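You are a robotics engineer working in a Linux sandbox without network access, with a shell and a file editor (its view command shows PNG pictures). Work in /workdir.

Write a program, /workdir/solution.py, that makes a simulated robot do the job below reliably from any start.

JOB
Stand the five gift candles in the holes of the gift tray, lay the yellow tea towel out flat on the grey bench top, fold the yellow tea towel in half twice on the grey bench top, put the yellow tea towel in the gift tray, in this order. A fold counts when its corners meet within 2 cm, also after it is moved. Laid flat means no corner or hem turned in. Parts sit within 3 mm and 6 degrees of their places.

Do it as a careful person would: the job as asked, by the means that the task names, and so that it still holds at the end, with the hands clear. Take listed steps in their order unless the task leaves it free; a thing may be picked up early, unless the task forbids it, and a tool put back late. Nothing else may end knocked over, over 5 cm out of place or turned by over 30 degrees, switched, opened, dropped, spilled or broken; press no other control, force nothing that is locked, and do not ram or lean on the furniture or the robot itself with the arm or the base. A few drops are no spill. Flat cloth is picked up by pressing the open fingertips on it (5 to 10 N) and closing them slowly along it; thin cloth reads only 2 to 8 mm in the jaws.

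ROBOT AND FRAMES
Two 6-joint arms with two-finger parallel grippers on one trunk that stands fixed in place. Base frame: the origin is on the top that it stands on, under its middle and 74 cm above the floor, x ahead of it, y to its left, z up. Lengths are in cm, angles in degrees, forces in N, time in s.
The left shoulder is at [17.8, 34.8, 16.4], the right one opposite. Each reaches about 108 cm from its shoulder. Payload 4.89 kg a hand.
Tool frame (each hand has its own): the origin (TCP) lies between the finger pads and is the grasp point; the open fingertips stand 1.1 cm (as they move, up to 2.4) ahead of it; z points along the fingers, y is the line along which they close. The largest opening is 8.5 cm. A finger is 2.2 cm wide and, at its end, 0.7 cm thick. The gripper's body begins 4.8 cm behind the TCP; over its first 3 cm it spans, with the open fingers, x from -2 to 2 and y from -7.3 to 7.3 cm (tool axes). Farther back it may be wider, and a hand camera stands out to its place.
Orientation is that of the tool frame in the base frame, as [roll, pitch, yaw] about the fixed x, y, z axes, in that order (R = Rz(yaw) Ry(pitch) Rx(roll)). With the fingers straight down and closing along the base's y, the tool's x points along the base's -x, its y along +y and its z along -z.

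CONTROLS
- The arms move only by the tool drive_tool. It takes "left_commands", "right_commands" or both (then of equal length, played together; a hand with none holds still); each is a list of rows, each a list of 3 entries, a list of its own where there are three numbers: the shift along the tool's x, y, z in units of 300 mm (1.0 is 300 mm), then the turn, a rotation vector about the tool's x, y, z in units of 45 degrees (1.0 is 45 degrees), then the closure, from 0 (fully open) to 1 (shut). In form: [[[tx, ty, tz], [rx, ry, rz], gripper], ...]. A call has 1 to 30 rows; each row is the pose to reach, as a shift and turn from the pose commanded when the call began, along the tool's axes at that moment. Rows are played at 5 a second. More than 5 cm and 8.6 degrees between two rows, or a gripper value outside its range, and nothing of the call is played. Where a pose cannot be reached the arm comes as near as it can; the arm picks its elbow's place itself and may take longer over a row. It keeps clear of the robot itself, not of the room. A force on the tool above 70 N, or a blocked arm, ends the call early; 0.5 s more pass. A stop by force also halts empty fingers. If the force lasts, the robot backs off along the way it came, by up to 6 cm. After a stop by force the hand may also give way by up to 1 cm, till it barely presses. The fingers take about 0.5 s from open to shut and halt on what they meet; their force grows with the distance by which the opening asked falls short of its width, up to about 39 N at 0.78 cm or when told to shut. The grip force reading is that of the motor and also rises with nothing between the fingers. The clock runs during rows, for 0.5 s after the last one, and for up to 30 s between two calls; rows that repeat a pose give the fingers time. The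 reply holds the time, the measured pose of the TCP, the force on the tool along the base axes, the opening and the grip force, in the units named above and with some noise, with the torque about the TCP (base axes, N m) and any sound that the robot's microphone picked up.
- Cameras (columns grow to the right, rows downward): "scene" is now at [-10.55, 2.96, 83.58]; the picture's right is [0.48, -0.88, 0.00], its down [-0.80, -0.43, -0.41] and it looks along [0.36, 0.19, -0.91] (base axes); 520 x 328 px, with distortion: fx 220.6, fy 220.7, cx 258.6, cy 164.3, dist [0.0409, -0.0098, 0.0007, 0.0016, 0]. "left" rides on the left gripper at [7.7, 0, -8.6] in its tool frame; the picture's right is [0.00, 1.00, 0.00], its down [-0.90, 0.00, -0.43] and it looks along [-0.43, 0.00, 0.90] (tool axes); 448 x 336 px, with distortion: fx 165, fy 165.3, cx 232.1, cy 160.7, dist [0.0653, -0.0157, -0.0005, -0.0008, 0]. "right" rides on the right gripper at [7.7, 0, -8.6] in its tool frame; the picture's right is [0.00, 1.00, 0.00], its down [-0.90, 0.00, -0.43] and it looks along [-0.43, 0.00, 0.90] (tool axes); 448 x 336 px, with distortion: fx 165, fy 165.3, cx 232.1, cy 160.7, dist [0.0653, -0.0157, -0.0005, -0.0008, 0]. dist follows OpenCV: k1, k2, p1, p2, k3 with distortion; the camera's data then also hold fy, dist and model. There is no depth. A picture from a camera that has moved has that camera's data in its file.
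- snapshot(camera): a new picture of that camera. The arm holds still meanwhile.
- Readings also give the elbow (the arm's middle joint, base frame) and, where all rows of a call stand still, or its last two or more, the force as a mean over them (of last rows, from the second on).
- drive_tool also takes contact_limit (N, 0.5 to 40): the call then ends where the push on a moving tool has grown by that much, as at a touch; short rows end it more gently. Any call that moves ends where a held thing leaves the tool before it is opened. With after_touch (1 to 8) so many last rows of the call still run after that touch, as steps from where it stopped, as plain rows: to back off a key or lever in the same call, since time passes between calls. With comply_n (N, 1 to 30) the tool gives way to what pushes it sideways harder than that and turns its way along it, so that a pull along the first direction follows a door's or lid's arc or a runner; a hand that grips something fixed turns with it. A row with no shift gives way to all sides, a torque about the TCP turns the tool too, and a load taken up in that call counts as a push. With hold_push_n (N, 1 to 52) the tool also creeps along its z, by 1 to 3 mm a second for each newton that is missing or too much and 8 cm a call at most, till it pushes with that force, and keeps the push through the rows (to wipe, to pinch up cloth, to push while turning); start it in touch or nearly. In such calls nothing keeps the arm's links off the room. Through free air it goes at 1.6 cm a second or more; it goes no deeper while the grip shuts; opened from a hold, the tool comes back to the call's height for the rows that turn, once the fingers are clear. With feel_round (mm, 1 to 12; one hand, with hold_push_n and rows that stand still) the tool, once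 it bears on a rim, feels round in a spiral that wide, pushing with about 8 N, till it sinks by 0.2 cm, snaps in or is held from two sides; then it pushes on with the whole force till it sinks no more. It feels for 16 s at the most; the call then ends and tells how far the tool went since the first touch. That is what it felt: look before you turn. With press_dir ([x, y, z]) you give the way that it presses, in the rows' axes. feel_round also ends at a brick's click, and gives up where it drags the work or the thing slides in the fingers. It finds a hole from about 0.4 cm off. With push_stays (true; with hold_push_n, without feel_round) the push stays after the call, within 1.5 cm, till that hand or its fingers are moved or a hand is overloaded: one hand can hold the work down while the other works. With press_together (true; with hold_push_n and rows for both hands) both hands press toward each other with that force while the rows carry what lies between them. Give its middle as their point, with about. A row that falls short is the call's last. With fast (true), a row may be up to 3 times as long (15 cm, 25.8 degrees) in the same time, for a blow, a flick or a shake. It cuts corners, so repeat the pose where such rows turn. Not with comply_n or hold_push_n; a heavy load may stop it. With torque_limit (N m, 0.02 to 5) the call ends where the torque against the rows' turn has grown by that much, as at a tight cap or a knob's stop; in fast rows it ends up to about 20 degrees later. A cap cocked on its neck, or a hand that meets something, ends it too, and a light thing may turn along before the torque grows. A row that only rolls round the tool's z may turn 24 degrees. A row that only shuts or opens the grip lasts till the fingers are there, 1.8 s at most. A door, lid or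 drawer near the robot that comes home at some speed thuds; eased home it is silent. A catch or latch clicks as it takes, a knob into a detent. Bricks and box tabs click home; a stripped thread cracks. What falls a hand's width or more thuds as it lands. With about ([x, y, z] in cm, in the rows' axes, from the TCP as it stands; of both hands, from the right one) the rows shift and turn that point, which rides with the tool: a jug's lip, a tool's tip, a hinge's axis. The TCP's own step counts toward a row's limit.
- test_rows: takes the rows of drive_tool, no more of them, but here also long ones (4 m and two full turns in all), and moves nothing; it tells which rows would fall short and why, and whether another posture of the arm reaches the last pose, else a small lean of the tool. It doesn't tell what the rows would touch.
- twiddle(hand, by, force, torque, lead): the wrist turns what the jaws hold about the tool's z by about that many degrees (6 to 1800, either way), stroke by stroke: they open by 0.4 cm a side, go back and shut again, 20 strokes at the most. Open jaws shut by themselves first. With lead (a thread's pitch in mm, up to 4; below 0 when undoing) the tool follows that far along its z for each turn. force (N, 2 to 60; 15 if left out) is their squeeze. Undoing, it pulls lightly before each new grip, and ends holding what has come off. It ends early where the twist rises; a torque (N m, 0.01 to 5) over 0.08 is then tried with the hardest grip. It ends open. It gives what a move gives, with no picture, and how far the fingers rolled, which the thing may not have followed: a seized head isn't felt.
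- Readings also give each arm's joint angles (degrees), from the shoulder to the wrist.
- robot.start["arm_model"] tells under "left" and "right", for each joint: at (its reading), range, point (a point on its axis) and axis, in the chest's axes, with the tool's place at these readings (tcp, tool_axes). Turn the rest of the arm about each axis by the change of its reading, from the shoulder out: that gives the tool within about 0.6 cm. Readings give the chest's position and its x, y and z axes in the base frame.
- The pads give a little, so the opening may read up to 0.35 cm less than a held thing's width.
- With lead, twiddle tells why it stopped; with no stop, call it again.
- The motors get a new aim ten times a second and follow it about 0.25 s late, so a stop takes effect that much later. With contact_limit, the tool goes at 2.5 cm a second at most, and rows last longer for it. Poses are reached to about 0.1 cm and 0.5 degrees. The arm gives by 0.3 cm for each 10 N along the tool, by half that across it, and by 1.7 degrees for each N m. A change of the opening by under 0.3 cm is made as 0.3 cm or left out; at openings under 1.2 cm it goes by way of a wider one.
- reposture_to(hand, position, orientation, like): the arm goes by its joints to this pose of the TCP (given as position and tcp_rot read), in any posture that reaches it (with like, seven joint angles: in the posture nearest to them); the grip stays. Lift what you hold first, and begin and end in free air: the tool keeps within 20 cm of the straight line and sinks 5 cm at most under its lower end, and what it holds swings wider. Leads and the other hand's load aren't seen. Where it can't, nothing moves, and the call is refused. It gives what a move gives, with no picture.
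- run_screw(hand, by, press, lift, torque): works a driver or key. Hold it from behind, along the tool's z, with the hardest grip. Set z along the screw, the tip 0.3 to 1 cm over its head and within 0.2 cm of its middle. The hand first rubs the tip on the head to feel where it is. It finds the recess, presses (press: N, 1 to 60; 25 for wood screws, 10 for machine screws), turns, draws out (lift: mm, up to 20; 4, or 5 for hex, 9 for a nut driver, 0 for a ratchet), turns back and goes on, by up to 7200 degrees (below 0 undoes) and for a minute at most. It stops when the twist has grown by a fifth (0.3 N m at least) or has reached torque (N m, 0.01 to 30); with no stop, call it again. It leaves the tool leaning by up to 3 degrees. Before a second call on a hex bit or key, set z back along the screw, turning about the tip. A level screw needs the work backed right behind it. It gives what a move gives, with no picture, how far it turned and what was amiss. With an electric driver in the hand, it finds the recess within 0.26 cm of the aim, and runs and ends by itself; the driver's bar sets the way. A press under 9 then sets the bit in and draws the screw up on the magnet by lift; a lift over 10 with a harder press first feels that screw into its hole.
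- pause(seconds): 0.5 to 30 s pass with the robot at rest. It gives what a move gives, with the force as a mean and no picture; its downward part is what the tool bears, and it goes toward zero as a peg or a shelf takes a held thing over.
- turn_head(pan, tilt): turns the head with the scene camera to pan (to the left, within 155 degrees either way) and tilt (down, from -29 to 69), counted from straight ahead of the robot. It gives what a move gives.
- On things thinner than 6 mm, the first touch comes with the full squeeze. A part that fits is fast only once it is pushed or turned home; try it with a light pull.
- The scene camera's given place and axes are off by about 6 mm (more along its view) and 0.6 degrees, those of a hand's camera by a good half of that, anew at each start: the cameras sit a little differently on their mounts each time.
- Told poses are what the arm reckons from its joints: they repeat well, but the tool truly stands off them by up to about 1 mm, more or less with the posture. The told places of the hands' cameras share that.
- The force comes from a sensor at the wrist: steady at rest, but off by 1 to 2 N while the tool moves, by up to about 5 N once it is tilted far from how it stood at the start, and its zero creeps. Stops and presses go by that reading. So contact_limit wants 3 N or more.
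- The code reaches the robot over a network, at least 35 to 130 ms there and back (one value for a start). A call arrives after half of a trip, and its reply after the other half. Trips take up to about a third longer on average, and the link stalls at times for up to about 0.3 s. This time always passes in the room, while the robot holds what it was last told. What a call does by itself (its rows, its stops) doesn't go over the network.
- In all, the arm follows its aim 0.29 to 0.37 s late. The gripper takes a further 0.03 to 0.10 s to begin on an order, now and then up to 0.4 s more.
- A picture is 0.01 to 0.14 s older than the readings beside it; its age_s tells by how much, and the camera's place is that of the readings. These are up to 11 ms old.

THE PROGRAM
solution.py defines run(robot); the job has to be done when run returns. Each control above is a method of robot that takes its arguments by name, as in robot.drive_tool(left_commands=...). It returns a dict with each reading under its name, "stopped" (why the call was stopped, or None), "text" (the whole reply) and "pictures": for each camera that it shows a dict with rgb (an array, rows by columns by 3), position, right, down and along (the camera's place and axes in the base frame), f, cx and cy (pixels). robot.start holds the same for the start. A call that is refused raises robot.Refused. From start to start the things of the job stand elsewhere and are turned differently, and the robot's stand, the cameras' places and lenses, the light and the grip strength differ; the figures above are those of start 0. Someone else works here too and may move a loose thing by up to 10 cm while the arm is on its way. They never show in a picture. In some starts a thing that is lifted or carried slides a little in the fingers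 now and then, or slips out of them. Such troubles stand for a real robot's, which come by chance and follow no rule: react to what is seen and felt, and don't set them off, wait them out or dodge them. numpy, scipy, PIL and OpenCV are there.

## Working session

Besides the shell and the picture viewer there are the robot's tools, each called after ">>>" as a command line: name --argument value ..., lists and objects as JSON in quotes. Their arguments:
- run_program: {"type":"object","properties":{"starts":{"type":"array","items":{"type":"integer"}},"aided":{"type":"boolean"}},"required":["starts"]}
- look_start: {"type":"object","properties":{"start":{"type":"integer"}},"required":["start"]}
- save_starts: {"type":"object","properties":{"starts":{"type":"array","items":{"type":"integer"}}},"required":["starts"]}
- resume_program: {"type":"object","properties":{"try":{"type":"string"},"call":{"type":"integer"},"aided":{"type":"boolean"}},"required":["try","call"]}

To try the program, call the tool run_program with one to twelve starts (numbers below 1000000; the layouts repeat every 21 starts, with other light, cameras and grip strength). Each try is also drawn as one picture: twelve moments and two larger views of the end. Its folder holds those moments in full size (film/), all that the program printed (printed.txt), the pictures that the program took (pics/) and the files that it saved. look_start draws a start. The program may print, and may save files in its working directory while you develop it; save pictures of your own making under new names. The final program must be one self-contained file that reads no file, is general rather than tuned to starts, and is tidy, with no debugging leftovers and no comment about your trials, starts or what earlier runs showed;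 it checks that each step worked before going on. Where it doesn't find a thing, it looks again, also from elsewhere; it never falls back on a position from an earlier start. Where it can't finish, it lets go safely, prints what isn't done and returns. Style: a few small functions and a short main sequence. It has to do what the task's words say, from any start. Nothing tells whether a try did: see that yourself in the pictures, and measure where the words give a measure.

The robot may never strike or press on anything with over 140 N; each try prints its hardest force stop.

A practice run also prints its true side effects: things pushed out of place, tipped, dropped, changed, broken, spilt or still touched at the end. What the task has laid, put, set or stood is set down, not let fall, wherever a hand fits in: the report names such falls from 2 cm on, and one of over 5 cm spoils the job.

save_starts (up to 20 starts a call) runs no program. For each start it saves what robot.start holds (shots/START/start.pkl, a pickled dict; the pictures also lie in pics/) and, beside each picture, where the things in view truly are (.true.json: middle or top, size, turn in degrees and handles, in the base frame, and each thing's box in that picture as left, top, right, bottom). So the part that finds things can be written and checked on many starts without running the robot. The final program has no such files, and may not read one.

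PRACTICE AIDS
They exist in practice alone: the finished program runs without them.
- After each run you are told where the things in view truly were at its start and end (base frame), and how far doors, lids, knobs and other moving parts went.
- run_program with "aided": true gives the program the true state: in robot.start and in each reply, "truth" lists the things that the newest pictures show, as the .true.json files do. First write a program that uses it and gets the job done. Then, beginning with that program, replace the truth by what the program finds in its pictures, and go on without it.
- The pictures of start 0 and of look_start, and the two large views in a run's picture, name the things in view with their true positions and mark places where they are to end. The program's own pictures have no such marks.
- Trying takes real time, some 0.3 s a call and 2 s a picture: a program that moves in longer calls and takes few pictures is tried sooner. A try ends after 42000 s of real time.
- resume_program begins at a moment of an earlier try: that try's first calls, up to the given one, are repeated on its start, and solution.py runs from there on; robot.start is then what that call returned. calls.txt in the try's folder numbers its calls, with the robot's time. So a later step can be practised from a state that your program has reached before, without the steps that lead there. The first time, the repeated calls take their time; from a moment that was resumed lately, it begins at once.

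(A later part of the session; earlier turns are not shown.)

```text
truly, at the start (base frame, cm): gift tray middle [32.8, 16.5, 1.5], turned 13.0 degrees; gift candle middle [50.1, 51.8, 1.9], turned -178.0 degrees; gift candle middle [43.3, 44.2, 3.5], turned 92.0 degrees; gift candle middle [32.6, 36.3, 1.9], turned -172.0 degrees; gift candle middle [33.3, 46.9, 3.5], turned 30.0 degrees; gift candle middle [18.8, 44.8, 3.0], turned 76.0 degrees; yellow tea towel middle [39.0, -12.2, 1.9], its own corners [[27.7, -14.7, 0.1], [35.7, -9.7, 0.1], [36.9, -3.5, 0.1], [51.8, -25.4, 0.1]], 25% lying open; grey bench top top [15.7, -10.3, 0.0], turned -90.0 degrees; gift tray top [29.9, 15.8, 0.5], turned 13.0 degrees; green t-shirt middle [15.6, 69.3, 3.6], its own corners (two of the hem, then the upper outer ends) [[23.6, 69.0, 0.3], [16.1, 67.1, 0.2], [13.8, 79.3, 0.1], [21.6, 62.2, 0.3]], the middle of its top edge [6.3, 74.7, 0.2], 18% lying open; tealight pack middle [49.2, -46.8, 1.0], turned 93.0 degrees; candle board middle [36.5, 44.0, 0.5], turned 92.0 degrees; birthday candle pack middle [41.4, -46.8, 0.9], turned 93.0 degrees; matchbox middle [33.8, -46.8, 0.8], turned 93.0 degrees
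truly, at the end (base frame, cm): gift tray middle [32.8, 16.6, 1.5], turned 13.0 degrees; gift candle middle [46.7, 7.1, 3.1], turned 72.0 degrees; gift candle middle [45.5, 13.1, 3.1], turned 68.0 degrees; gift candle middle [41.3, 31.3, 3.1], turned -97.0 degrees; gift candle middle [42.7, 25.2, 3.1], turned -7.0 degrees; gift candle middle [44.0, 19.2, 3.1], turned 90.0 degrees; yellow tea towel middle [29.8, 15.3, 0.9], its own corners [[40.4, 5.7, 0.6], [40.3, 5.7, 1.2], [40.9, 5.9, 1.0], [40.8, 6.0, 0.8]], 26% lying open; grey bench top top [15.7, -10.3, 0.0], turned -90.0 degrees; gift tray top [30.0, 15.9, 0.5], turned 13.0 degrees; tealight pack middle [49.2, -46.8, 1.0], turned 93.0 degrees; birthday candle pack middle [41.4, -46.8, 0.9], turned 93.0 degrees; green mailer right inner wall middle [39.5, -58.6, 0.2], turned to 0.0 degrees (shut 90.0, open 0.0); green mailer right wall top middle [39.5, -62.1, 0.2], turned to 0.0 degrees (shut 90.0, open 0.0); matchbox middle [33.8, -46.8, 0.8], turned 93.0 degrees; green mailer right front ear middle [48.6, -66.7, 0.2], turned to -0.0 degrees (shut 90.0, open 0.0); green mailer right outer wall middle [39.5, -65.7, 0.2], turned to -0.0 degrees (shut 90.0, open 0.0)
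truly, parts that move: green mailer right inner wall turns from 90 (shut) to 0 (open) degrees: 0 at the start, 0 to 0 on the way, 0 at the end; green mailer right wall top turns from 90 (shut) to 0 (open) degrees: 0 at the start, 0 to 0 on the way, 0 at the end; green mailer right front ear turns from 90 (shut) to 0 (open) degrees: -0 at the start, -0 to -0 on the way, -0 at the end; green mailer right outer wall turns from 90 (shut) to 0 (open) degrees: -0 at the start, -0 to -0 on the way, -0 at the end; green mailer right lid wing turns from 90 (shut) to 0 (open) degrees: 0 at the start, 0 to 0 on the way, 0 at the end; green mailer right back ear turns from 90 (shut) to 0 (open) degrees: 0 at the start, 0 to 0 on the way, 0 at the end

start 219: the program ran to its end; ended at 1197 s after 452 calls; force stops 0; side effects: none; picture: runs/065_start219/film.png
truly, at the start (base frame, cm): gift tray middle [33.4, 17.9, 1.5], turned 13.0 degrees; gift candle middle [38.5, 52.5, 1.9], turned 4.0 degrees; gift candle middle [41.4, 38.8, 3.1], turned 169.0 degrees; gift candle middle [28.2, 37.3, 1.9], turned -177.0 degrees; gift candle middle [30.1, 46.8, 3.5], turned 93.0 degrees; gift candle middle [22.8, 53.2, 1.9], turned -8.0 degrees; yellow tea towel middle [33.7, -16.8, 2.0], its own corners [[23.5, -23.9, 0.1], [28.8, -15.7, 0.1], [29.3, -8.9, 0.8], [51.0, -20.7, 0.1]], 23% lying open; grey bench top top [15.7, -10.4, 0.0], turned -90.0 degrees; gift tray top [30.6, 17.2, 0.5], turned 13.0 degrees; tealight pack middle [49.2, -46.8, 1.0], turned 93.0 degrees; green t-shirt middle [15.7, 69.3, 3.6], its own corners (two of the hem, then the upper outer ends) [[23.6, 69.0, 0.3], [16.1, 67.1, 0.2], [13.8, 79.3, 0.1], [21.6, 62.2, 0.3]], the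 middle of its top edge [6.3, 74.6, 0.2], 18% lying open; birthday candle pack middle [41.4, -46.8, 0.9], turned 93.0 degrees; candle board middle [35.5, 44.2, 0.5], turned 90.0 degrees; matchbox middle [33.8, -46.8, 0.8], turned 93.0 degrees
truly, at the end (base frame, cm): gift tray middle [33.7, 17.4, 1.5], turned 11.0 degrees; gift candle middle [46.2, 13.6, 3.1], turned -130.0 degrees; gift candle middle [47.4, 7.4, 3.1], turned 87.0 degrees; gift candle middle [42.5, 31.8, 3.1], turned 131.0 degrees; gift candle middle [43.7, 25.7, 3.1], turned 55.0 degrees; gift candle middle [44.9, 19.6, 3.1], turned -104.0 degrees; yellow tea towel middle [30.7, 16.2, 0.8], its own corners [[41.7, 6.6, 0.8], [41.6, 6.9, 0.9], [41.0, 6.4, 1.0], [41.3, 6.5, 0.6]], 27% lying open; grey bench top top [15.7, -10.4, 0.0], turned -90.0 degrees; gift tray top [30.8, 16.8, 0.5], turned 11.0 degrees; tealight pack middle [49.2, -46.8, 1.0], turned 93.0 degrees; birthday candle pack middle [41.4, -46.8, 0.9], turned 93.0 degrees; green mailer right inner wall middle [39.5, -58.6, 0.2], turned to 0.0 degrees (shut 90.0, open 0.0); green mailer right wall top middle [39.5, -62.1, 0.2], turned to 0.0 degrees (shut 90.0, open 0.0); matchbox middle [33.8, -46.8, 0.8], turned 93.0 degrees; green mailer right front ear middle [48.6, -66.7, 0.2], turned to -0.0 degrees (shut 90.0, open 0.0); green mailer right outer wall middle [39.5, -65.7, 0.2], turned to -0.0 degrees (shut 90.0, open 0.0)
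truly, parts that move: green mailer right inner wall turns from 90 (shut) to 0 (open) degrees: 0 at the start, 0 to 0 on the way, 0 at the end; green mailer right wall top turns from 90 (shut) to 0 (open) degrees: 0 at the start, 0 to 0 on the way, 0 at the end; green mailer right front ear turns from 90 (shut) to 0 (open) degrees: -0 at the start, -0 to -0 on the way, -0 at the end; green mailer right outer wall turns from 90 (shut) to 0 (open) degrees: -0 at the start, -0 to -0 on the way, -0 at the end; green mailer front wall turns from 90 (shut) to 0 (open) degrees: 0 at the start, 0 to 0 on the way, 0 at the end; green mailer right lid wing turns from 90 (shut) to 0 (open) degrees: 0 at the start, 0 to 0 on the way, 0 at the end; green mailer right back ear turns from 90 (shut) to 0 (open) degrees: 0 at the start, 0 to 0 on the way, 0 at the end
Looking at the candles anew: stopped in row 5 (left hand): the held thing left the tool; the commanded pose is now the measured one

start 220: the program ran to its end; ended at 1111 s after 471 calls; force stops 0; side effects: none; picture: runs/065_start220/film.png
truly, at the start (base frame, cm): gift tray middle [26.8, 16.3, 1.5], turned 12.0 degrees; gift candle middle [48.6, 44.0, 3.5], turned 86.0 degrees; gift candle middle [41.8, 52.4, 1.9], turned -7.0 degrees; gift candle middle [37.2, 38.1, 3.0], turned -165.0 degrees; gift candle middle [30.1, 42.2, 3.5], turned -142.0 degrees; yellow tea towel middle [40.4, -10.0, 2.1], its own corners [[28.6, -13.4, 0.1], [36.1, -7.0, 0.1], [37.3, -2.3, 0.1], [55.2, -20.2, 0.1]], 25% lying open; grey bench top top [15.7, -10.4, 0.0], turned -90.0 degrees; gift tray top [23.9, 15.7, 0.5], turned 12.0 degrees; candle board middle [35.0, 44.9, 0.5], turned 86.0 degrees
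truly, at the end (base frame, cm): gift tray middle [28.6, 16.5, 1.5], turned 13.0 degrees; gift candle middle [38.4, 25.1, 3.1], turned 76.0 degrees; gift candle middle [41.2, 13.0, 3.1], turned 1.0 degrees; gift candle middle [39.8, 19.1, 3.1], turned 105.0 degrees; gift candle middle [30.1, 42.2, 3.5], turned -142.0 degrees; gift candle middle [42.6, 7.0, 3.1], turned 37.0 degrees; yellow tea towel middle [40.6, -16.5, 1.7], its own corners [[28.2, -13.4, 0.1], [35.8, -8.6, 0.1], [37.4, -11.7, 1.2], [58.4, -24.1, -1.1]], 27% lying open; grey bench top top [15.7, -10.4, 0.0], turned -90.0 degrees; gift tray top [25.7, 15.8, 0.5], turned 13.0 degrees; tealight pack middle [49.2, -46.8, 1.0], turned 93.0 degrees; birthday candle pack middle [41.4, -46.8, 0.9], turned 93.0 degrees; green mailer right inner wall middle [39.5, -58.6, 0.2], turned to 0.0 degrees (shut 90.0, open 0.0); matchbox middle [33.8, -46.8, 0.8], turned 93.0 degrees; green mailer right wall top middle [39.5, -62.1, 0.2], turned to 0.0 degrees (shut 90.0, open 0.0); green mailer right front ear middle [48.6, -66.7, 0.2], turned to -0.0 degrees (shut 90.0, open 0.0); green mailer right outer wall middle [39.5, -65.7, 0.2], turned to -0.0 degrees (shut 90.0, open 0.0)
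truly, parts that move: green mailer right inner wall turns from 90 (shut) to 0 (open) degrees: 0 at the start, 0 to 0 on the way, 0 at the end; green mailer right front ear turns from 90 (shut) to 0 (open) degrees: -0 at the start, -0 to -0 on the way, -0 at the end; green mailer right wall top turns from 90 (shut) to 0 (open) degrees: 0 at the start, 0 to 0 on the way, 0 at the end; green mailer right outer wall turns from 90 (shut) to 0 (open) degrees: -0 at the start, -0 to -0 on the way, -0 at the end
Looking at the candles anew: the candle is not where it seemed to be
Looking at the candles anew: the candle is not where it seemed to be
Looking at the candles anew: the candle is not where it seemed to be
Looking at the candles anew: the candle is not where it seemed to be
Looking at the candles anew: the candle is not in the fingers
Looking at the candles anew: the candle is not where it seemed to be
Looking at the candles anew: the candle is not where it seemed to be
Looking at the candles anew: the candle is not where it seemed to be
Looking at the candles anew: the candle is not where it seemed to be
Looking at the candles anew: the candle is not where it seemed to be
Looking at the candles anew: the candle is not where it seemed to be
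Looking at the candles anew: the candle is not where it seemed to be
Looking at the candles anew: the candle is not where it seemed to be
Looking at the candles anew: the candle is not where it seemed to be
Looking at the candles anew: the candle is not where it seemed to be
Looking at the candles anew: the candle is not where it seemed to be
Looking at the candles anew: the candle is not where it seemed to be
Not done: stand the candles in the tray; spread and fold the towel and lay it in the tray. Reason: not all candles stand in their holes

start 221: the program ran to its end; ended at 1067 s after 404 calls; force stops 0; side effects: none; picture: runs/065_start221/film.png
truly, at the start (base frame, cm): gift tray middle [35.2, 17.5, 1.5], turned 10.0 degrees; gift candle middle [48.9, 43.3, 3.5], turned 82.0 degrees; gift candle middle [42.2, 44.2, 3.5], turned 82.0 degrees; gift candle middle [35.4, 45.2, 3.5], turned 82.0 degrees; gift candle middle [28.7, 46.2, 3.5], turned 82.0 degrees; gift candle middle [20.3, 48.5, 3.5], turned -130.0 degrees; yellow tea towel middle [39.7, -8.3, 2.2], its own corners [[28.4, -13.7, 0.1], [34.9, -6.3, 0.1], [38.4, -4.2, 3.4], [53.6, -9.2, 0.1]], 20% lying open; grey bench top top [15.7, -10.4, 0.0], turned -90.0 degrees; gift tray top [32.3, 17.0, 0.5], turned 10.0 degrees; green t-shirt middle [15.7, 69.3, 3.6], its own corners (two of the hem, then the upper outer ends) [[23.6, 69.0, 0.3], [16.1, 67.1, 0.2], [13.8, 79.3, 0.1], [21.6, 62.2, 0.3]], the middle of its top edge [6.3, 74.6, 0.2], 18% lying open; candle board middle [35.4, 45.2, 0.5], turned 82.0 degrees
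truly, at the end (base frame, cm): gift tray middle [35.4, 17.5, 1.5], turned 10.0 degrees; gift candle middle [45.6, 25.6, 3.1], turned 58.0 degrees; gift candle middle [47.9, 13.5, 3.1], turned 58.0 degrees; gift candle middle [46.7, 19.5, 3.1], turned 57.0 degrees; gift candle middle [44.5, 31.7, 3.1], turned 34.0 degrees; gift candle middle [48.9, 7.4, 3.1], turned 26.0 degrees; yellow tea towel middle [32.8, 16.6, 0.9], its own corners [[43.1, 6.3, 0.6], [42.4, 6.4, 1.1], [43.2, 6.5, 0.9], [43.2, 6.3, 0.8]], 26% lying open; grey bench top top [15.7, -10.4, 0.0], turned -90.0 degrees; gift tray top [32.5, 16.9, 0.5], turned 10.0 degrees; tealight pack middle [49.2, -46.8, 1.0], turned 93.0 degrees; birthday candle pack middle [41.4, -46.8, 0.9], turned 93.0 degrees; green mailer right inner wall middle [39.5, -58.6, 0.2], turned to 0.0 degrees (shut 90.0, open 0.0); green mailer right wall top middle [39.5, -62.1, 0.2], turned to 0.0 degrees (shut 90.0, open 0.0); matchbox middle [33.8, -46.8, 0.8], turned 93.0 degrees; green mailer right front ear middle [48.6, -66.7, 0.2], turned to -0.0 degrees (shut 90.0, open 0.0); green mailer right outer wall middle [39.5, -65.7, 0.2], turned to -0.0 degrees (shut 90.0, open 0.0)
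truly, parts that move: green mailer right inner wall turns from 90 (shut) to 0 (open) degrees: 0 at the start, 0 to 0 on the way, 0 at the end; green mailer right wall top turns from 90 (shut) to 0 (open) degrees: 0 at the start, 0 to 0 on the way, 0 at the end; green mailer right front ear turns from 90 (shut) to 0 (open) degrees: -0 at the start, -0 to -0 on the way, -0 at the end; green mailer right outer wall turns from 90 (shut) to 0 (open) degrees: -0 at the start, -0 to -0 on the way, -0 at the end; green mailer right back ear turns from 90 (shut) to 0 (open) degrees: 0 at the start, 0 to 0 on the way, 0 at the end; green mailer right lid wing turns from 90 (shut) to 0 (open) degrees: 0 at the start, 0 to 0 on the way, 0 at the end

start 227: the program ran to its end; ended at 842 s after 332 calls; force stops 0; side effects: none; picture: runs/065_start227/film.png
truly, at the start (base frame, cm): gift tray middle [30.2, 19.7, 1.5], turned 101.0 degrees; gift candle middle [48.8, 44.6, 3.5], turned 90.0 degrees; gift candle middle [42.0, 44.5, 3.5], turned 90.0 degrees; gift candle middle [35.8, 52.6, 1.9], turned -178.0 degrees; gift candle middle [27.7, 43.7, 3.5], turned 142.0 degrees; gift candle middle [21.6, 44.4, 3.5], turned 90.0 degrees; yellow tea towel middle [32.2, -14.5, 2.0], its own corners [[21.5, -19.4, 0.1], [27.7, -12.0, 0.1], [30.4, 1.8, 0.1], [48.7, -18.0, 0.1]], 24% lying open; grey bench top top [15.7, -10.4, 0.0], turned -90.0 degrees; gift tray top [30.8, 16.8, 0.5], turned 101.0 degrees; green t-shirt middle [15.7, 69.3, 3.6], its own corners (two of the hem, then the upper outer ends) [[23.6, 69.0, 0.3], [16.1, 67.1, 0.2], [13.8, 79.3, 0.1], [21.6, 62.2, 0.3]], the middle of its top edge [6.3, 74.6, 0.2], 18% lying open; tealight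 pack middle [49.2, -46.8, 1.0], turned 93.0 degrees; candle board middle [35.2, 44.5, 0.5], turned 90.0 degrees; birthday candle pack middle [41.4, -46.8, 0.9], turned 93.0 degrees
truly, at the end (base frame, cm): gift tray middle [30.4, 19.6, 1.5], turned 101.0 degrees; gift candle middle [34.4, 32.1, 3.1], turned -8.0 degrees; gift candle middle [28.3, 31.0, 3.1], turned 30.0 degrees; gift candle middle [16.1, 28.7, 3.1], turned -123.0 degrees; gift candle middle [40.5, 33.3, 3.1], turned 118.0 degrees; gift candle middle [22.2, 29.9, 3.1], turned 66.0 degrees; yellow tea towel middle [30.4, 17.2, 0.9], its own corners [[20.3, 6.7, 0.6], [20.7, 6.8, 1.3], [20.2, 6.9, 0.9], [21.4, 6.0, 0.6]], 26% lying open; grey bench top top [15.7, -10.4, 0.0], turned -90.0 degrees; gift tray top [30.9, 16.8, 0.5], turned 101.0 degrees; tealight pack middle [49.2, -46.8, 1.0], turned 93.0 degrees; birthday candle pack middle [41.4, -46.8, 0.9], turned 93.0 degrees; green mailer right inner wall middle [39.5, -58.6, 0.2], turned to 0.0 degrees (shut 90.0, open 0.0); green mailer right wall top middle [39.5, -62.1, 0.2], turned to 0.0 degrees (shut 90.0, open 0.0); matchbox middle [33.8, -46.8, 0.8], turned 93.0 degrees; green mailer right front ear middle [48.6, -66.7, 0.2], turned to -0.0 degrees (shut 90.0, open 0.0); green mailer right outer wall middle [39.5, -65.7, 0.2], turned to -0.0 degrees (shut 90.0, open 0.0)
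truly, parts that move: green mailer right inner wall turns from 90 (shut) to 0 (open) degrees: 0 at the start, 0 to 0 on the way, 0 at the end; green mailer right wall top turns from 90 (shut) to 0 (open) degrees: 0 at the start, 0 to 0 on the way, 0 at the end; green mailer right front ear turns from 90 (shut) to 0 (open) degrees: -0 at the start, -0 to -0 on the way, -0 at the end; green mailer right outer wall turns from 90 (shut) to 0 (open) degrees: -0 at the start, -0 to -0 on the way, -0 at the end; green mailer right lid wing turns from 90 (shut) to 0 (open) degrees: 0 at the start, 0 to 0 on the way, 0 at the end; green mailer right back ear turns from 90 (shut) to 0 (open) degrees: 0 at the start, 0 to 0 on the way, 0 at the end

start 232: the program ran to its end; ended at 1294 s after 496 calls; force stops 0; side effects: none; picture: runs/065_start232/film.png
truly, at the start (base frame, cm): gift tray middle [35.3, 21.2, 1.5], turned -86.0 degrees; gift candle middle [49.9, 48.5, 3.5], turned 97.0 degrees; gift candle middle [43.1, 47.7, 3.5], turned 97.0 degrees; gift candle middle [36.4, 46.8, 3.5], turned 97.0 degrees; gift candle middle [29.6, 46.0, 3.5], turned 97.0 degrees; gift candle middle [23.9, 46.5, 3.5], turned 119.0 degrees; yellow tea towel middle [39.0, -8.9, 2.1], its own corners [[28.8, -15.9, 0.1], [33.8, -7.3, 0.1], [34.6, -0.3, 0.9], [53.5, -11.9, 0.1]], 24% lying open; grey bench top top [15.7, -10.4, 0.0], turned -90.0 degrees; gift tray top [35.1, 24.1, 0.5], turned -86.0 degrees; green t-shirt middle [15.7, 69.3, 3.6], its own corners (two of the hem, then the upper outer ends) [[23.6, 69.0, 0.3], [16.1, 67.1, 0.2], [13.8, 79.3, 0.1], [21.6, 62.2, 0.3]], the middle of its top edge [6.3, 74.6, 0.2], 18% lying open; candle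 board middle [36.4, 46.8, 0.5], turned 97.0 degrees
truly, at the end (base frame, cm): gift tray middle [35.5, 21.1, 1.5], turned -85.0 degrees; gift candle middle [36.5, 9.5, 3.1], turned -22.0 degrees; gift candle middle [42.7, 10.0, 3.1], turned -11.0 degrees; gift candle middle [30.3, 9.0, 3.1], turned -10.0 degrees; gift candle middle [24.2, 8.6, 3.1], turned 109.0 degrees; gift candle middle [48.8, 10.6, 3.1], turned -97.0 degrees; yellow tea towel middle [34.8, 24.4, 0.9], its own corners [[23.5, 15.3, 0.6], [23.6, 15.4, 1.7], [23.9, 14.9, 0.7], [24.3, 14.8, 0.7]], 26% lying open; grey bench top top [15.7, -10.4, 0.0], turned -90.0 degrees; gift tray top [35.3, 24.0, 0.5], turned -85.0 degrees; tealight pack middle [49.2, -46.8, 1.0], turned 93.0 degrees; birthday candle pack middle [41.4, -46.8, 0.9], turned 93.0 degrees; green mailer right inner wall middle [39.5, -58.6, 0.2], turned to 0.0 degrees (shut 90.0, open 0.0); matchbox middle [33.8, -46.8, 0.8], turned 93.0 degrees; green mailer right wall top middle [39.5, -62.1, 0.2], turned to 0.0 degrees (shut 90.0, open 0.0); green mailer right front ear middle [48.6, -66.7, 0.2], turned to -0.0 degrees (shut 90.0, open 0.0); green mailer right outer wall middle [39.5, -65.7, 0.2], turned to -0.0 degrees (shut 90.0, open 0.0)
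truly, parts that move: green mailer right inner wall turns from 90 (shut) to 0 (open) degrees: 0 at the start, 0 to 0 on the way, 0 at the end; green mailer right wall top turns from 90 (shut) to 0 (open) degrees: 0 at the start, 0 to 0 on the way, 0 at the end; green mailer right front ear turns from 90 (shut) to 0 (open) degrees: -0 at the start, -0 to -0 on the way, -0 at the end; green mailer right outer wall turns from 90 (shut) to 0 (open) degrees: -0 at the start, -0 to -0 on the way, -0 at the end; green mailer right lid wing turns from 90 (shut) to 0 (open) degrees: 0 at the start, 0 to 0 on the way, 0 at the end; green mailer right back ear turns from 90 (shut) to 0 (open) degrees: 0 at the start, 0 to 0 on the way, 0 at the end
```

```bash
cd /workdir; ls; wc -l src/*.py; cat src/d_candle.py
```

```text
__pycache__
all.sh
bak
cache.py
cmp.py
crop.py
dry.py
ds.py
ed.py
ev.py
final.sh
fl.py
inter.py
lc.sh
lf.sh
lg.py
lg.sh
lh.py
lq.sh
lt.sh
ly.py
m59.py
mk.sh
mkr.py
mkx.py
mont.py
names.py
off.py
pics
pn.py
po.py
rp.py
runs
sh2.py
shots
solution.py
src
st.py
start0
surv.py
sv.py
t1.py
t_seg.py
tab.py
tv.py
v
var.py
var2.py
zp.py
   242 src/a_core.py
    67 src/b_vision.py
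   127 src/c_tray.py
    18 src/cam.py
   137 src/d_candle.py
   193 src/d_handle.py
    52 src/d_room.py
    74 src/dbg.py
    14 src/e1.py
    24 src/e2.py
    23 src/e3.py
    45 src/e4.py
    27 src/e5.py
   521 src/e_towel.py
    26 src/f_main.py
    28 src/kin.py
    24 src/kin0.py
    59 src/lib0.py
   193 src/old_towel.py
   248 src/old_towel2.py
   307 src/old_towel3.py
   383 src/old_towel4.py
    10 src/tray_stub.py
    19 src/x1.py
    12 src/x10.py
    17 src/x11.py
    13 src/x12.py
    25 src/x2.py
    14 src/x3.py
    22 src/x4.py
    25 src/x5.py
    15 src/x6.py
     7 src/x7.py
    23 src/x8.py
     7 src/x9.py
    12 src/y1.py
     4 src/y2.py
     3 src/y3.py
    24 src/y4.py
     2 src/y5.py
  3086 total


# ---------------------------------------------------------------- seeing the candles

CANDLE_RADIUS, CANDLE_HALF = 1.9, 2.6
GLOW = 0.3          # pixels by which a bright edge seems to stand out
RANDOM = np.random.default_rng(0)


class Candle:
    """A candle's middle, its axis toward the wick, and how well the pictures bear that out."""

    def __init__(self, middle, axis, score=0.0):
        self.middle, self.axis, self.score = middle, axis, score
        self.tilt = np.degrees(np.arccos(np.clip(axis[2], -1, 1)))

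    def clearance(self, points):
        along = (points - self.middle) @ self.axis
        across = norm(points - self.middle - along[..., None] * self.axis, axis=-1)
        to_wick = np.maximum(across - 1.1, abs(along - CANDLE_HALF) - 1.2)
        return np.minimum(np.maximum(across - CANDLE_RADIUS, abs(along) - CANDLE_HALF), to_wick)

    def tries(self, tried):
        """The holds of the earlier tries at this place."""
        return [hold for place, hold in tried if norm(place - self.middle) < 2]


def with_wax(picture, tray):
    """Adds layers to the picture: its colours on a log scale, and how like wax each pixel is."""
    logs = np.log(cv2.GaussianBlur(picture["rgb"], (0, 0), 0.6) + 1.0)
    red, green, blue = np.moveaxis(logs - np.log(TopView(picture).bench_colour()), -1, 0)
    yellow = green - blue
    not_bench, not_board = (yellow + 0.5 * green - 0.16) / 0.1, (0.08 - red + green + 0.6 * yellow.clip(0)) / 0.08
    not_yellow, not_green = (0.38 - yellow - 0.25 * green.clip(0)) / 0.1, (logs @ [1, -1, 0] + 0.25) / 0.1
    wax = np.minimum.reduce([not_bench, not_board, not_yellow, not_green])
    in_tray = filled_hull(wax.shape, project(picture, tray.box(FLOOR_MIDDLE, FLOOR_HALF)))
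    wood = np.median([0.5, *(red - blue)[in_tray & (green > 0)]])
    wax[in_tray] = ((wood - 0.16 - red + blue) / 0.14)[in_tray]
    wax = np.maximum(wax, (picture["rgb"].min(-1) - 240.0) / 15)    # overexposed wax has lost its colour
    return dict(picture, layers=np.dstack([logs, np.clip(0.5 + wax, 0, 1)]).astype(np.float32))


def candle_edges(eye, middles, axes, grow):
    """For each cylinder, points on its outline as seen from the eye, then on the near rim of its visible end."""
    radius, half = CANDLE_RADIUS + grow, CANDLE_HALF + grow
    ahead = np.sum((eye - middles) * axes, -1, keepdims=True)
    across = eye - middles - ahead * axes
    tangent = np.arccos(np.minimum(radius / norm(across, axis=-1, keepdims=True), 1))
    spread, ones = np.linspace(-0.9, 0.9, 10), np.ones((len(middles), 10))
    near_arc, far_arc = tangent * spread, np.pi + (np.pi - tangent) * spread
    angle = np.hstack([tangent * ones, -tangent * ones, near_arc, np.where(abs(ahead) > half, far_arc, near_arc), near_arc])
    along = np.sign(ahead) * np.hstack([half * spread * ones] * 2 + [-half * ones, half * ones, (CANDLE_HALF - grow) * ones])
    around = np.cos(angle)[..., None] * unit(across)[:, None] + np.sin(angle)[..., None] * np.cross(axes, unit(across))[:, None]
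    return middles[:, None] + along[..., None] * axes[:, None] + radius * around


def candle_scores(picture, middles, axes, band=1.2):
    eye = picture["position"]
    inside, outside = (sample(picture["layers"], project(picture, candle_edges(eye, middles, axes, grow)))
                       for grow in np.add(GLOW, (-band, band)) * norm(middles[0] - eye) / picture["f"])
    step = np.tanh(norm((inside - outside)[..., :3], axis=-1) / 0.8) * (0.3 + 0.7 * inside[..., 3])
    return (step.mean(1) + (inside - outside)[:, :40, 3].mean(1)) / 2


def refine(pictures, place, floor, axis, turn):
    """The cylinder near the place whose edges agree best with the pictures; its axis is varied by `turn`."""
    tries = np.r_[place, axis] + RANDOM.normal(size=(400, 6)) * np.r_[0.7, 0.7, 0.7, turn]
    for band in (3.5, 3, 2.5, 2, 1.7, 1.4, 1.4, 1.4):
        tries[:, 3:] = unit(tries[:, 3:])
        tries[:, 2] = tries[:, 2].clip(floor + CANDLE_HALF * abs(tries[:, 5]) + CANDLE_RADIUS * norm(tries[:, 3:5], axis=1))
        scores = np.mean([candle_scores(picture, tries[:, :3], tries[:, 3:], band) for picture in pictures], axis=0)
        best = tries[np.argsort(-scores)[:16]]
        best[:, 3:] *= np.sign(best[:, 3:] @ best[0, 3:])[:, None]
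        tries = best.repeat(9, 0) + RANDOM.multivariate_normal(np.zeros(6), 0.7 * np.cov(best.T), 144)
    return Candle(best[:5, :3].mean(0), unit(best[:5, 3:].mean(0)), scores.max())


def fit_candle(pictures, tray, place):
    """The candle near the place: upright, lying or, if that fits clearly better, leaning."""
    in_tray = tray.distance(place) == 0
    fits = [refine(pictures, place, TRAY_FLOOR * in_tray, axis, turn) for axis, turn in ((UP, (0, 0, 0)), (0 * UP, (1, 1, 0)))]
    for plain in fits[:2]:
        fits.append(refine(pictures, plain.middle, TRAY_FLOOR * in_tray, plain.axis, (0.6, 0.6, 0.6)))
        fits[-1].score -= 0.13 if 7 < fits[-1].tilt < 80 or 100 < fits[-1].tilt < 173 else 1
    FITS[:] = fits  # dbg
    best = max(fits, key=lambda candle: candle.score)
    return Candle(best.middle, best.axis, best.score * (1.5 if in_tray else 1))    # its sides hardly show against wood


def wick_evidence(picture, middle, axis):
    """How plainly a short thin line stands out from this end of the candle."""
    sight = unit(picture["position"] - middle - CANDLE_HALF * axis)
    lines = middle + (CANDLE_HALF + np.linspace(0.3, 1.9, 17))[:, None, None] * axis
    shade = sample(picture["layers"][..., 1], project(picture, lines + np.outer(np.linspace(-0.5, 0.5, 11), unit(np.cross(sight, axis)))))
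    wick, beyond = (np.sqrt(np.max(np.median(part[:, 3:-3] - part[:, :-6], 0) * np.median(part[:, 3:-3] - part[:, 6:], 0)).clip(0))
                    for part in (shade[:6], shade[-6:]))
    return max(wick - beyond, 0) * (-0.3 < sight @ axis < 0.87)


def wick_up(pictures, candle):
    """The candle with its axis toward the wick."""
    ends = [sum(wick_evidence(picture, candle.middle, axis) for picture in pictures) + 0.1 * axis[2]
            for axis in (candle.axis, -candle.axis)]
    WICK[:] = sorted(ends)  # dbg
    return Candle(candle.middle, candle.axis * (1 if ends[0] > ends[1] else -1), candle.score)


def is_filled(pictures, hole):
    """Whether at least two pictures show a candle's top right above this hole."""
    top = np.r_[hole[:2], TRAY_FLOOR + 2 * CANDLE_HALF] + 1.3 * RING[None]
    return sum(np.quantile(sample(picture["layers"][..., 3], project(picture, top)), 0.25) > 0.4 for picture in pictures) > 1


def standing_in_tray(place):
    return Candle(np.r_[place[:2], TRAY_FLOOR + CANDLE_HALF], UP)


def find_loose(pictures, tray, seated, tried):
    """The candles other than the seated ones."""
    grid = np.moveaxis(np.mgrid[4:BENCH_FRONT:0.5, -15:70:0.5, 2:3.6:0.75], 0, -1).reshape(-1, 510, 3)
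    waxy = np.sort([sample(cv2.GaussianBlur(picture["layers"][..., 3], (0, 0), 3), project(picture, grid))
                    for picture in pictures], axis=0)[-2:].prod(0)
    candles = []
    for _ in range(30):
        if waxy.max() < 0.1:
            break
        seed = grid.reshape(-1, 3)[waxy.argmax()]
        candle = fit_candle(pictures, tray, seed)
        waxy[(norm(grid - seed, axis=-1) < 2.5) | (candle.clearance(grid) < 1.6)] = 0
        if min(tray.clearance(candle.middle), candle.middle[2]) > 1.3 and candle.score > 0.35:
            candles.append(candle)
    loose = []
    for candle in sorted(candles, key=lambda candle: 0.1 * len(candle.tries(tried)) - candle.score):
        if all(norm(candle.middle - other.middle) > 3.2 for other in seated + loose):
            loose.append(candle)
    log("  scores", np.array([c.score for c in loose[:7]]))  # dbg
    return loose[:len(HOLES) - len(seated)]
```

```bash
cd /workdir; cat src/d_handle.py; cat rp.py
```

```text
# ---------------------------------------------------------------- moving the candles

GRASP_OPENING, RELEASE_OPENING = 6.2, 5.2
# A hold is the slant of the fingers to the candle's axis, and how far from its middle toward the wick they close.
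HOLDS = [*itertools.product((0, 15, -15), [1.1]), *itertools.product((30, -30, 45, -45, 53, -53), [1.5]),
         *itertools.product((70, -70, 90, -90, 115, -115, 135, -135), (0, 1.4, -1.4))]


def hand_points(opening):
    """Points on the gripper and its camera, in the tool's frame, as it closes from this opening on a candle."""
    fingers = [(x, side * (width / 2 + out), finger_reach(width) - back)
               for width in np.linspace(2 * CANDLE_RADIUS, opening, 3) for side in (-1, 1) for x in (-1.1, 0, 1.1)
               for out, back in ((0, 0), (0.8, 0), (1, 1.8), (1.7, 3.6), (3.1, 5.1))]
    sections = [(0, 2, 2, -4.8), (0, 2.2, 7, -7), (0, 3.8, 3, -8.3), (0, 3.8, 3, -10), (0, 4.5, 4, -14),
                (7.7, 1.5, 1, -8.4), (8.3, 2, 4, -9.8)]
    return np.array(fingers + [(x + side * thick, y, z) for x, thick, wide, z in sections
                               for side in (-1, 1) for y in np.linspace(-wide, wide, wide + 2)])


def backed_off(pose):
    return shifted(pose, 7 * unit(UP - tool_axes(pose)[:, 2]))


def best_pose(rig, candle, hold, obstacles, opening):
    """The best pose that gives this hold on a candle, and how good it is."""
    level = unit(np.cross(candle.axis + (1e-3, 0, 0), UP))
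    easy_yaw = bearing(candle.middle - rig.base["left"]) + 25
    hand = hand_points(opening)
    options = [(-np.inf, None)]
    for across in Rotation.from_rotvec(np.outer(range(0, 360, 12), candle.axis), degrees=True).apply(level):
        along = -heading(hold[0]) @ [candle.axis, np.cross(across, candle.axis)]
        if along[2] > -0.55:
            continue
        axes = np.array([np.cross(across, along), across, along]).T
        pose = pose_from(candle.middle + hold[1] * candle.axis - 1.5 * along, axes, easy_yaw)
        points = pose[:3] + hand @ axes.T
        clear = min([points[:, 2].min()] + [thing.clearance(points).min() for thing in obstacles])
        room = min(rig.margin("left", pose), rig.margin("left", backed_off(pose))) if clear > 0.1 else 0
        if room > 0.2 and abs(pose[5] - easy_yaw) < 155:
            crowding = np.max(np.minimum(abs(points[:, 1] - 30) - 29, 13 - points[:, 2])).clip(0)
            ease = min(clear, 0.8) + min(room, 3) / 3 - 0.15 * crowding - 2 * abs(across[2]) - 2 * along[2]
            options.append((ease - abs(pose[5] - easy_yaw) / 500, pose))
    return max(options, key=lambda option: option[0])


def best_setting(rig, tray, filled, hold, others, into_hole=True):
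    """Where a candle in this hold is best put: in a hole, else upright or else lying on the tray's floor."""
    spots = [tray.points([*FLOOR_MIDDLE, 0])[:2] + shift for shift in ((3, 0), (-3, -4), (-3, 4))]
    candles = others + [standing_in_tray(hole) for hole in tray.holes[filled]]
    if abs(hold[0]) > 60:
        goals = [(-6, Candle(np.r_[xy, TRAY_FLOOR + CANDLE_RADIUS], np.r_[heading(way), 0])) for xy in spots for way in (0, 50)]
    else:
        goals = [(-3, standing_in_tray(xy)) for xy in spots] + [(0, standing_in_tray(xy)) for xy in tray.holes if into_hole]
    options = [(-np.inf, None, None)]
    for worth, goal in goals:
        if all(other.clearance(goal.middle) > CANDLE_HALF + 0.5 for other in candles):
            ease, pose = best_pose(rig, goal, hold, [tray, *candles], RELEASE_OPENING)
            options.append((worth + ease, pose, goal))
    return max(options, key=lambda option: option[0])


def plan_grasp(rig, tray, filled, loose, choice, tried):
    """The candle of the choice to move next, its hold and the pose for it; earlier tries count against them."""
    settings = {hold: best_setting(rig, tray, filled, hold, [c for c in loose if c not in choice])[0] for hold in HOLDS}
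    obstacles = [tray, *loose, *map(standing_in_tray, tray.holes[filled])]
    options = [(-np.inf, choice[len(tried) % len(choice)], None, None)]
    for candle, hold in itertools.product(choice, HOLDS):
        ease, pose = best_pose(rig, candle, hold, [thing for thing in obstacles if thing is not candle], GRASP_OPENING)
        doubt = sum(1 + 2 * (earlier in (hold, (-hold[0], hold[1]))) for earlier in candle.tries(tried))
        options.append((ease + settings[hold] - doubt + 20 * min(candle.score, 0.65), candle, hold, pose))
    return max(options, key=lambda option: option[0])[1:]


def survey_holes(rig):
    """The tray, which of its holes are filled, and the pictures that show it."""
    tray, overview = locate_tray(rig)
    pictures = [overview, look_at(rig, "left", (24, 46), 44, -80), look_at(rig, "left", (34, 44), 47)]
    pictures = [with_wax(picture, tray) for picture in pictures]
    return tray, np.array([is_filled(pictures, hole) for hole in tray.holes]), pictures


def survey_candles(rig, tried):
    """The tray, which of its holes are filled, and the other candles."""
    tray, filled, pictures = survey_holes(rig)
    if not filled.all():
        close = look_at(rig, "left", tray.holes[~filled].mean(0), 30)
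        tray = fit_holes(tray, [pictures[0], close], np.flatnonzero(~filled))[0]
    log("# survey", rig.robot.n, rig.state["time"], tray.middle, round(tray.yaw, 1), filled * 1); keep(rig, pictures)  # dbg
    return tray, filled, find_loose(pictures, tray, [standing_in_tray(hole) for hole in tray.holes[filled]], tried)


def inspect(rig, tray, candle):
    """The candle as seen from close by."""
    pictures = [with_wax(look_at(rig, "left", np.clip(candle.middle[:2], (17, -5), 56) + shift, 26), tray)
                for shift in ((-5, -8), (-5, 8), (6, 0))]
    seen = wick_up(pictures, fit_candle(pictures, tray, candle.middle))
    log_candle(rig, "inspect", candle, seen); keep(rig, pictures)  # dbg
    if seen.score < 0.42:
        raise Failed("the candle is not where it seemed to be")
    return seen


def check_held(rig):
    if abs(rig.width("left") - 2 * CANDLE_RADIUS) > 0.3:
        raise Failed("the candle is not in the fingers")


def pick_candle(rig, tray, candle, pose):
    travel(rig, {"left": backed_off(pose)}, GRASP_OPENING)
    score = candle_scores(with_wax(rig.picture("left"), tray), candle.middle[None], candle.axis[None], 4)[0]
    log("  still there", round(score, 2))  # dbg
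    if score < 0.2 * candle.score:
        raise Failed("the candle has been moved")
    if rig.move({"left": pose}, step=0.5, contact_limit=8):
        raise Failed("the way to the candle is blocked")
    rig.move({"left": pose}, 0, least=4, settle=1)
    check_held(rig)
    rig.move({"left": backed_off(pose)}, step=1.5)
    check_held(rig)


def lower_candle(rig, pose):
    """Lowers the candle till it bears, and feels for the hole if that is on its rim. True if it got down."""
    travel(rig, {"left": shifted(pose, 6.5 * UP)})
    check_held(rig)
    rig.picture("left"); log_candle(rig, "held", Candle(GOAL[0].middle + (rig.pose("left") - pose)[:3], GOAL[0].axis)); pose = shifted(pose, test_offset())  # dbg
    if not rig.move({"left": shifted(pose, 2.2 * UP)}, step=0.5, contact_limit=5):
        rig.move({"left": shifted(pose, -1.5 * UP)}, step=0.15, contact_limit=4)
    log("  above", round(rig.pose("left")[2] - pose[2], 2), rig.state["left_wrist_force"])  # dbg
    for search in ({}, {"feel_round": 6}):
        if 0.85 < rig.pose("left")[2] - pose[2] < 3:
            rig.move({"left": rig.pose("left")}, least=12, hold_push_n=6, press_dir=(-UP @ tool_axes(pose)).tolist(), **search)
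            log("  felt", round(rig.pose("left")[2] - pose[2], 2))  # dbg
    return rig.pose("left")[2] - pose[2] < 1.25


def set_candle(rig, tray, filled, hold, others):
    """Puts the candle in a hole; if it won't go in, also after a new look at the tray, on the tray's floor."""
    for into_hole in (True, True, False):
        _, pose, goal = best_setting(rig, tray, filled, hold, others, into_hole)
        if pose is not None: GOAL[:] = [goal]; log("  goal", goal.middle, pose[3:])  # dbg
        if pose is not None and lower_candle(rig, pose):
            rig.move({"left": rig.pose("left")}, RELEASE_OPENING, settle=1)
            rig.move({"left": backed_off(rig.pose("left"))}, step=1.5)
            return
        if into_hole:
            tray = locate_tray(rig)[0]
    raise Failed("the candle does not get down")


def roll_clear(rig, tray, candle):
    """Rolls a candle that the fingers can't get round away from the tray's wall."""
    way = 2 * unit(tray.middle - candle.middle[:2]) * (-1 if tray.distance(candle.middle) else 1)
    pose = rig.stance("left", pose_at(candle.middle[:2] - way / 2, candle.middle[2] + 7, wrap(bearing(way), 180)))
    travel(rig, {"left": shifted(pose, -finger_reach(0) * tool_axes(pose)[:2, 2])}, 0)
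    rig.move({"left": shifted(rig.pose("left"), -4 * UP)}, step=0.15, contact_limit=3)
    rig.move({"left": shifted(rig.pose("left"), np.r_[2 * way, -0.1])}, step=0.2, settle=3)
    rig.move({"left": shifted(rig.pose("left"), 4 * UP)}, step=0.5)


def move_a_candle(rig, tray, filled, loose, tried):
    candle = plan_grasp(rig, tray, filled, loose, loose, tried)[0]
    tried.append((candle.middle, None))
    loose.remove(candle)
    candle = inspect(rig, tray, candle)
    _, hold, pose = plan_grasp(rig, tray, filled, loose, [candle], tried)
    log("  hold", hold, candle.middle, pose)  # dbg
    if hold:
        tried[-1] = candle.middle, hold
        pick_candle(rig, tray, candle, pose)
        set_candle(rig, tray, filled, hold, loose)
    elif len(candle.tries(tried)) > 1:
        roll_clear(rig, tray, candle)


def stand_candles(rig):
    """Fills the tray's holes; gives the tray."""
    tried = []
    park(rig, "right")
    for _ in range(24):
        try:
            tray, filled, loose = survey_candles(rig, tried)
            if filled.all():
                return tray
            if loose:
                move_a_candle(rig, tray, filled, loose, tried)
        except Failed as trouble:
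            print("Looking at the candles anew:", trouble)
            log("TROUBLE", trouble)  # dbg
            let_go(rig, "left")
    raise Failed("not all candles stand in their holes")
"""rp.py run [first last]: replays the towel surveys of an unaided run -> v/a.png"""
import sys,glob,json,cv2,numpy as np
import importlib.util
from mont import mont
def load_solution(path='solution.py'):
    spec=importlib.util.spec_from_file_location('S',path); S=importlib.util.module_from_spec(spec); spec.loader.exec_module(S); return S
import os
S=load_solution(os.environ.get('SOL','bak/final_059.py'))
MOUNT={}
def pictures(r):
    calls=[l.split() for l in open(r+'/calls.txt') if 'snapshot' in l]
    fs=sorted((f for f in glob.glob(r+'/pics/*.png') if '/000_' not in f),key=lambda f:int(f.split('/')[-1].split('_')[0]))
    out=[]
    for c,f in zip(calls,fs):
        j=json.load(open(f[:-3]+'json')); j=j.get('camera',j) if isinstance(j.get('camera'),dict) else j
        p={k:(np.array(v) if isinstance(v,list) else v) for k,v in j.items()}
        p.update(rgb=cv2.imread(f)[:,:,::-1].copy(),hand=f.split('_')[-1][:-4],call=int(c[0]),t=float(c[1]),file=f); out.append(p)
    tray=S.find_tray(out[0]); tray,mount=S.fit_holes(tray,out[:7],range(5),mounts=2)
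    MOUNT.update(mount)
    return [S.remounted(p,mount[p['hand']]) for p in out]
def is_survey(p): return p['hand']=='right' and abs(p['position'][2]-54)<4 and abs(p['position'][1]-S.LANE)<4
def details(t,L,W):
    n=np.linalg.norm
    sides=[*(n(t.far-t.near,axis=1)-L),*(n(np.diff([t.far,t.near],axis=1),axis=2)[:,0]-W)]
    blunt=[n(t.outline-c,axis=1).min() for c in (*t.far,*t.near)]
    return np.round(sides,1),np.round(blunt,1),round((t.area-L*W)/(L+W),2)
def draw(t,outline=True):
    v=t.view; im=v.rgb.copy()
    if outline: cv2.polylines(im,[np.round(v.cells(t.outline)).astype(np.int32)],True,(0,0,255),1)
    return np.ascontiguousarray(im[370:50:-1,420:130:-1,::-1].clip(0,255).astype(np.uint8))
def kind(t):
    c=[(S.TOWEL_LENGTH,S.TOWEL_WIDTH),(S.TOWEL_LENGTH/2,S.TOWEL_WIDTH),(S.TOWEL_WIDTH,S.TOWEL_LENGTH/2),(S.TOWEL_WIDTH/2,S.TOWEL_LENGTH/2)]
    m=[t.misfit(*x) for x in c]; k=int(np.argmin(m)); return k,m[k],c[k]
if __name__=='__main__':
    r=glob.glob('runs/'+sys.argv[1])[0]; a,b=map(int,sys.argv[2:4]) if len(sys.argv)>3 else (0,9999)
    ims=[];ls=[]
    for p in pictures(r):
        if is_survey(p) and a<=p['call']<=b:
            try: t=S.Towel(p,S.find_tray(p))
            except S.Failed as e: print(p['call'],e); continue
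            k,m,c=kind(t)
            print(p['call'],p['t'],'area',round(t.area),'kind',k,round(m,2),*(details(t,*c) if m<3 else []),'far',t.far.round(1).tolist())
            ims.append(draw(t)); ls.append(f"{p['call']} k{k} {m:.1f}")
    mont(ims,'v/a.png',int(sys.argv[4]) if len(sys.argv)>4 else 7,float(sys.argv[5]) if len(sys.argv)>5 else 0.7,ls)
```

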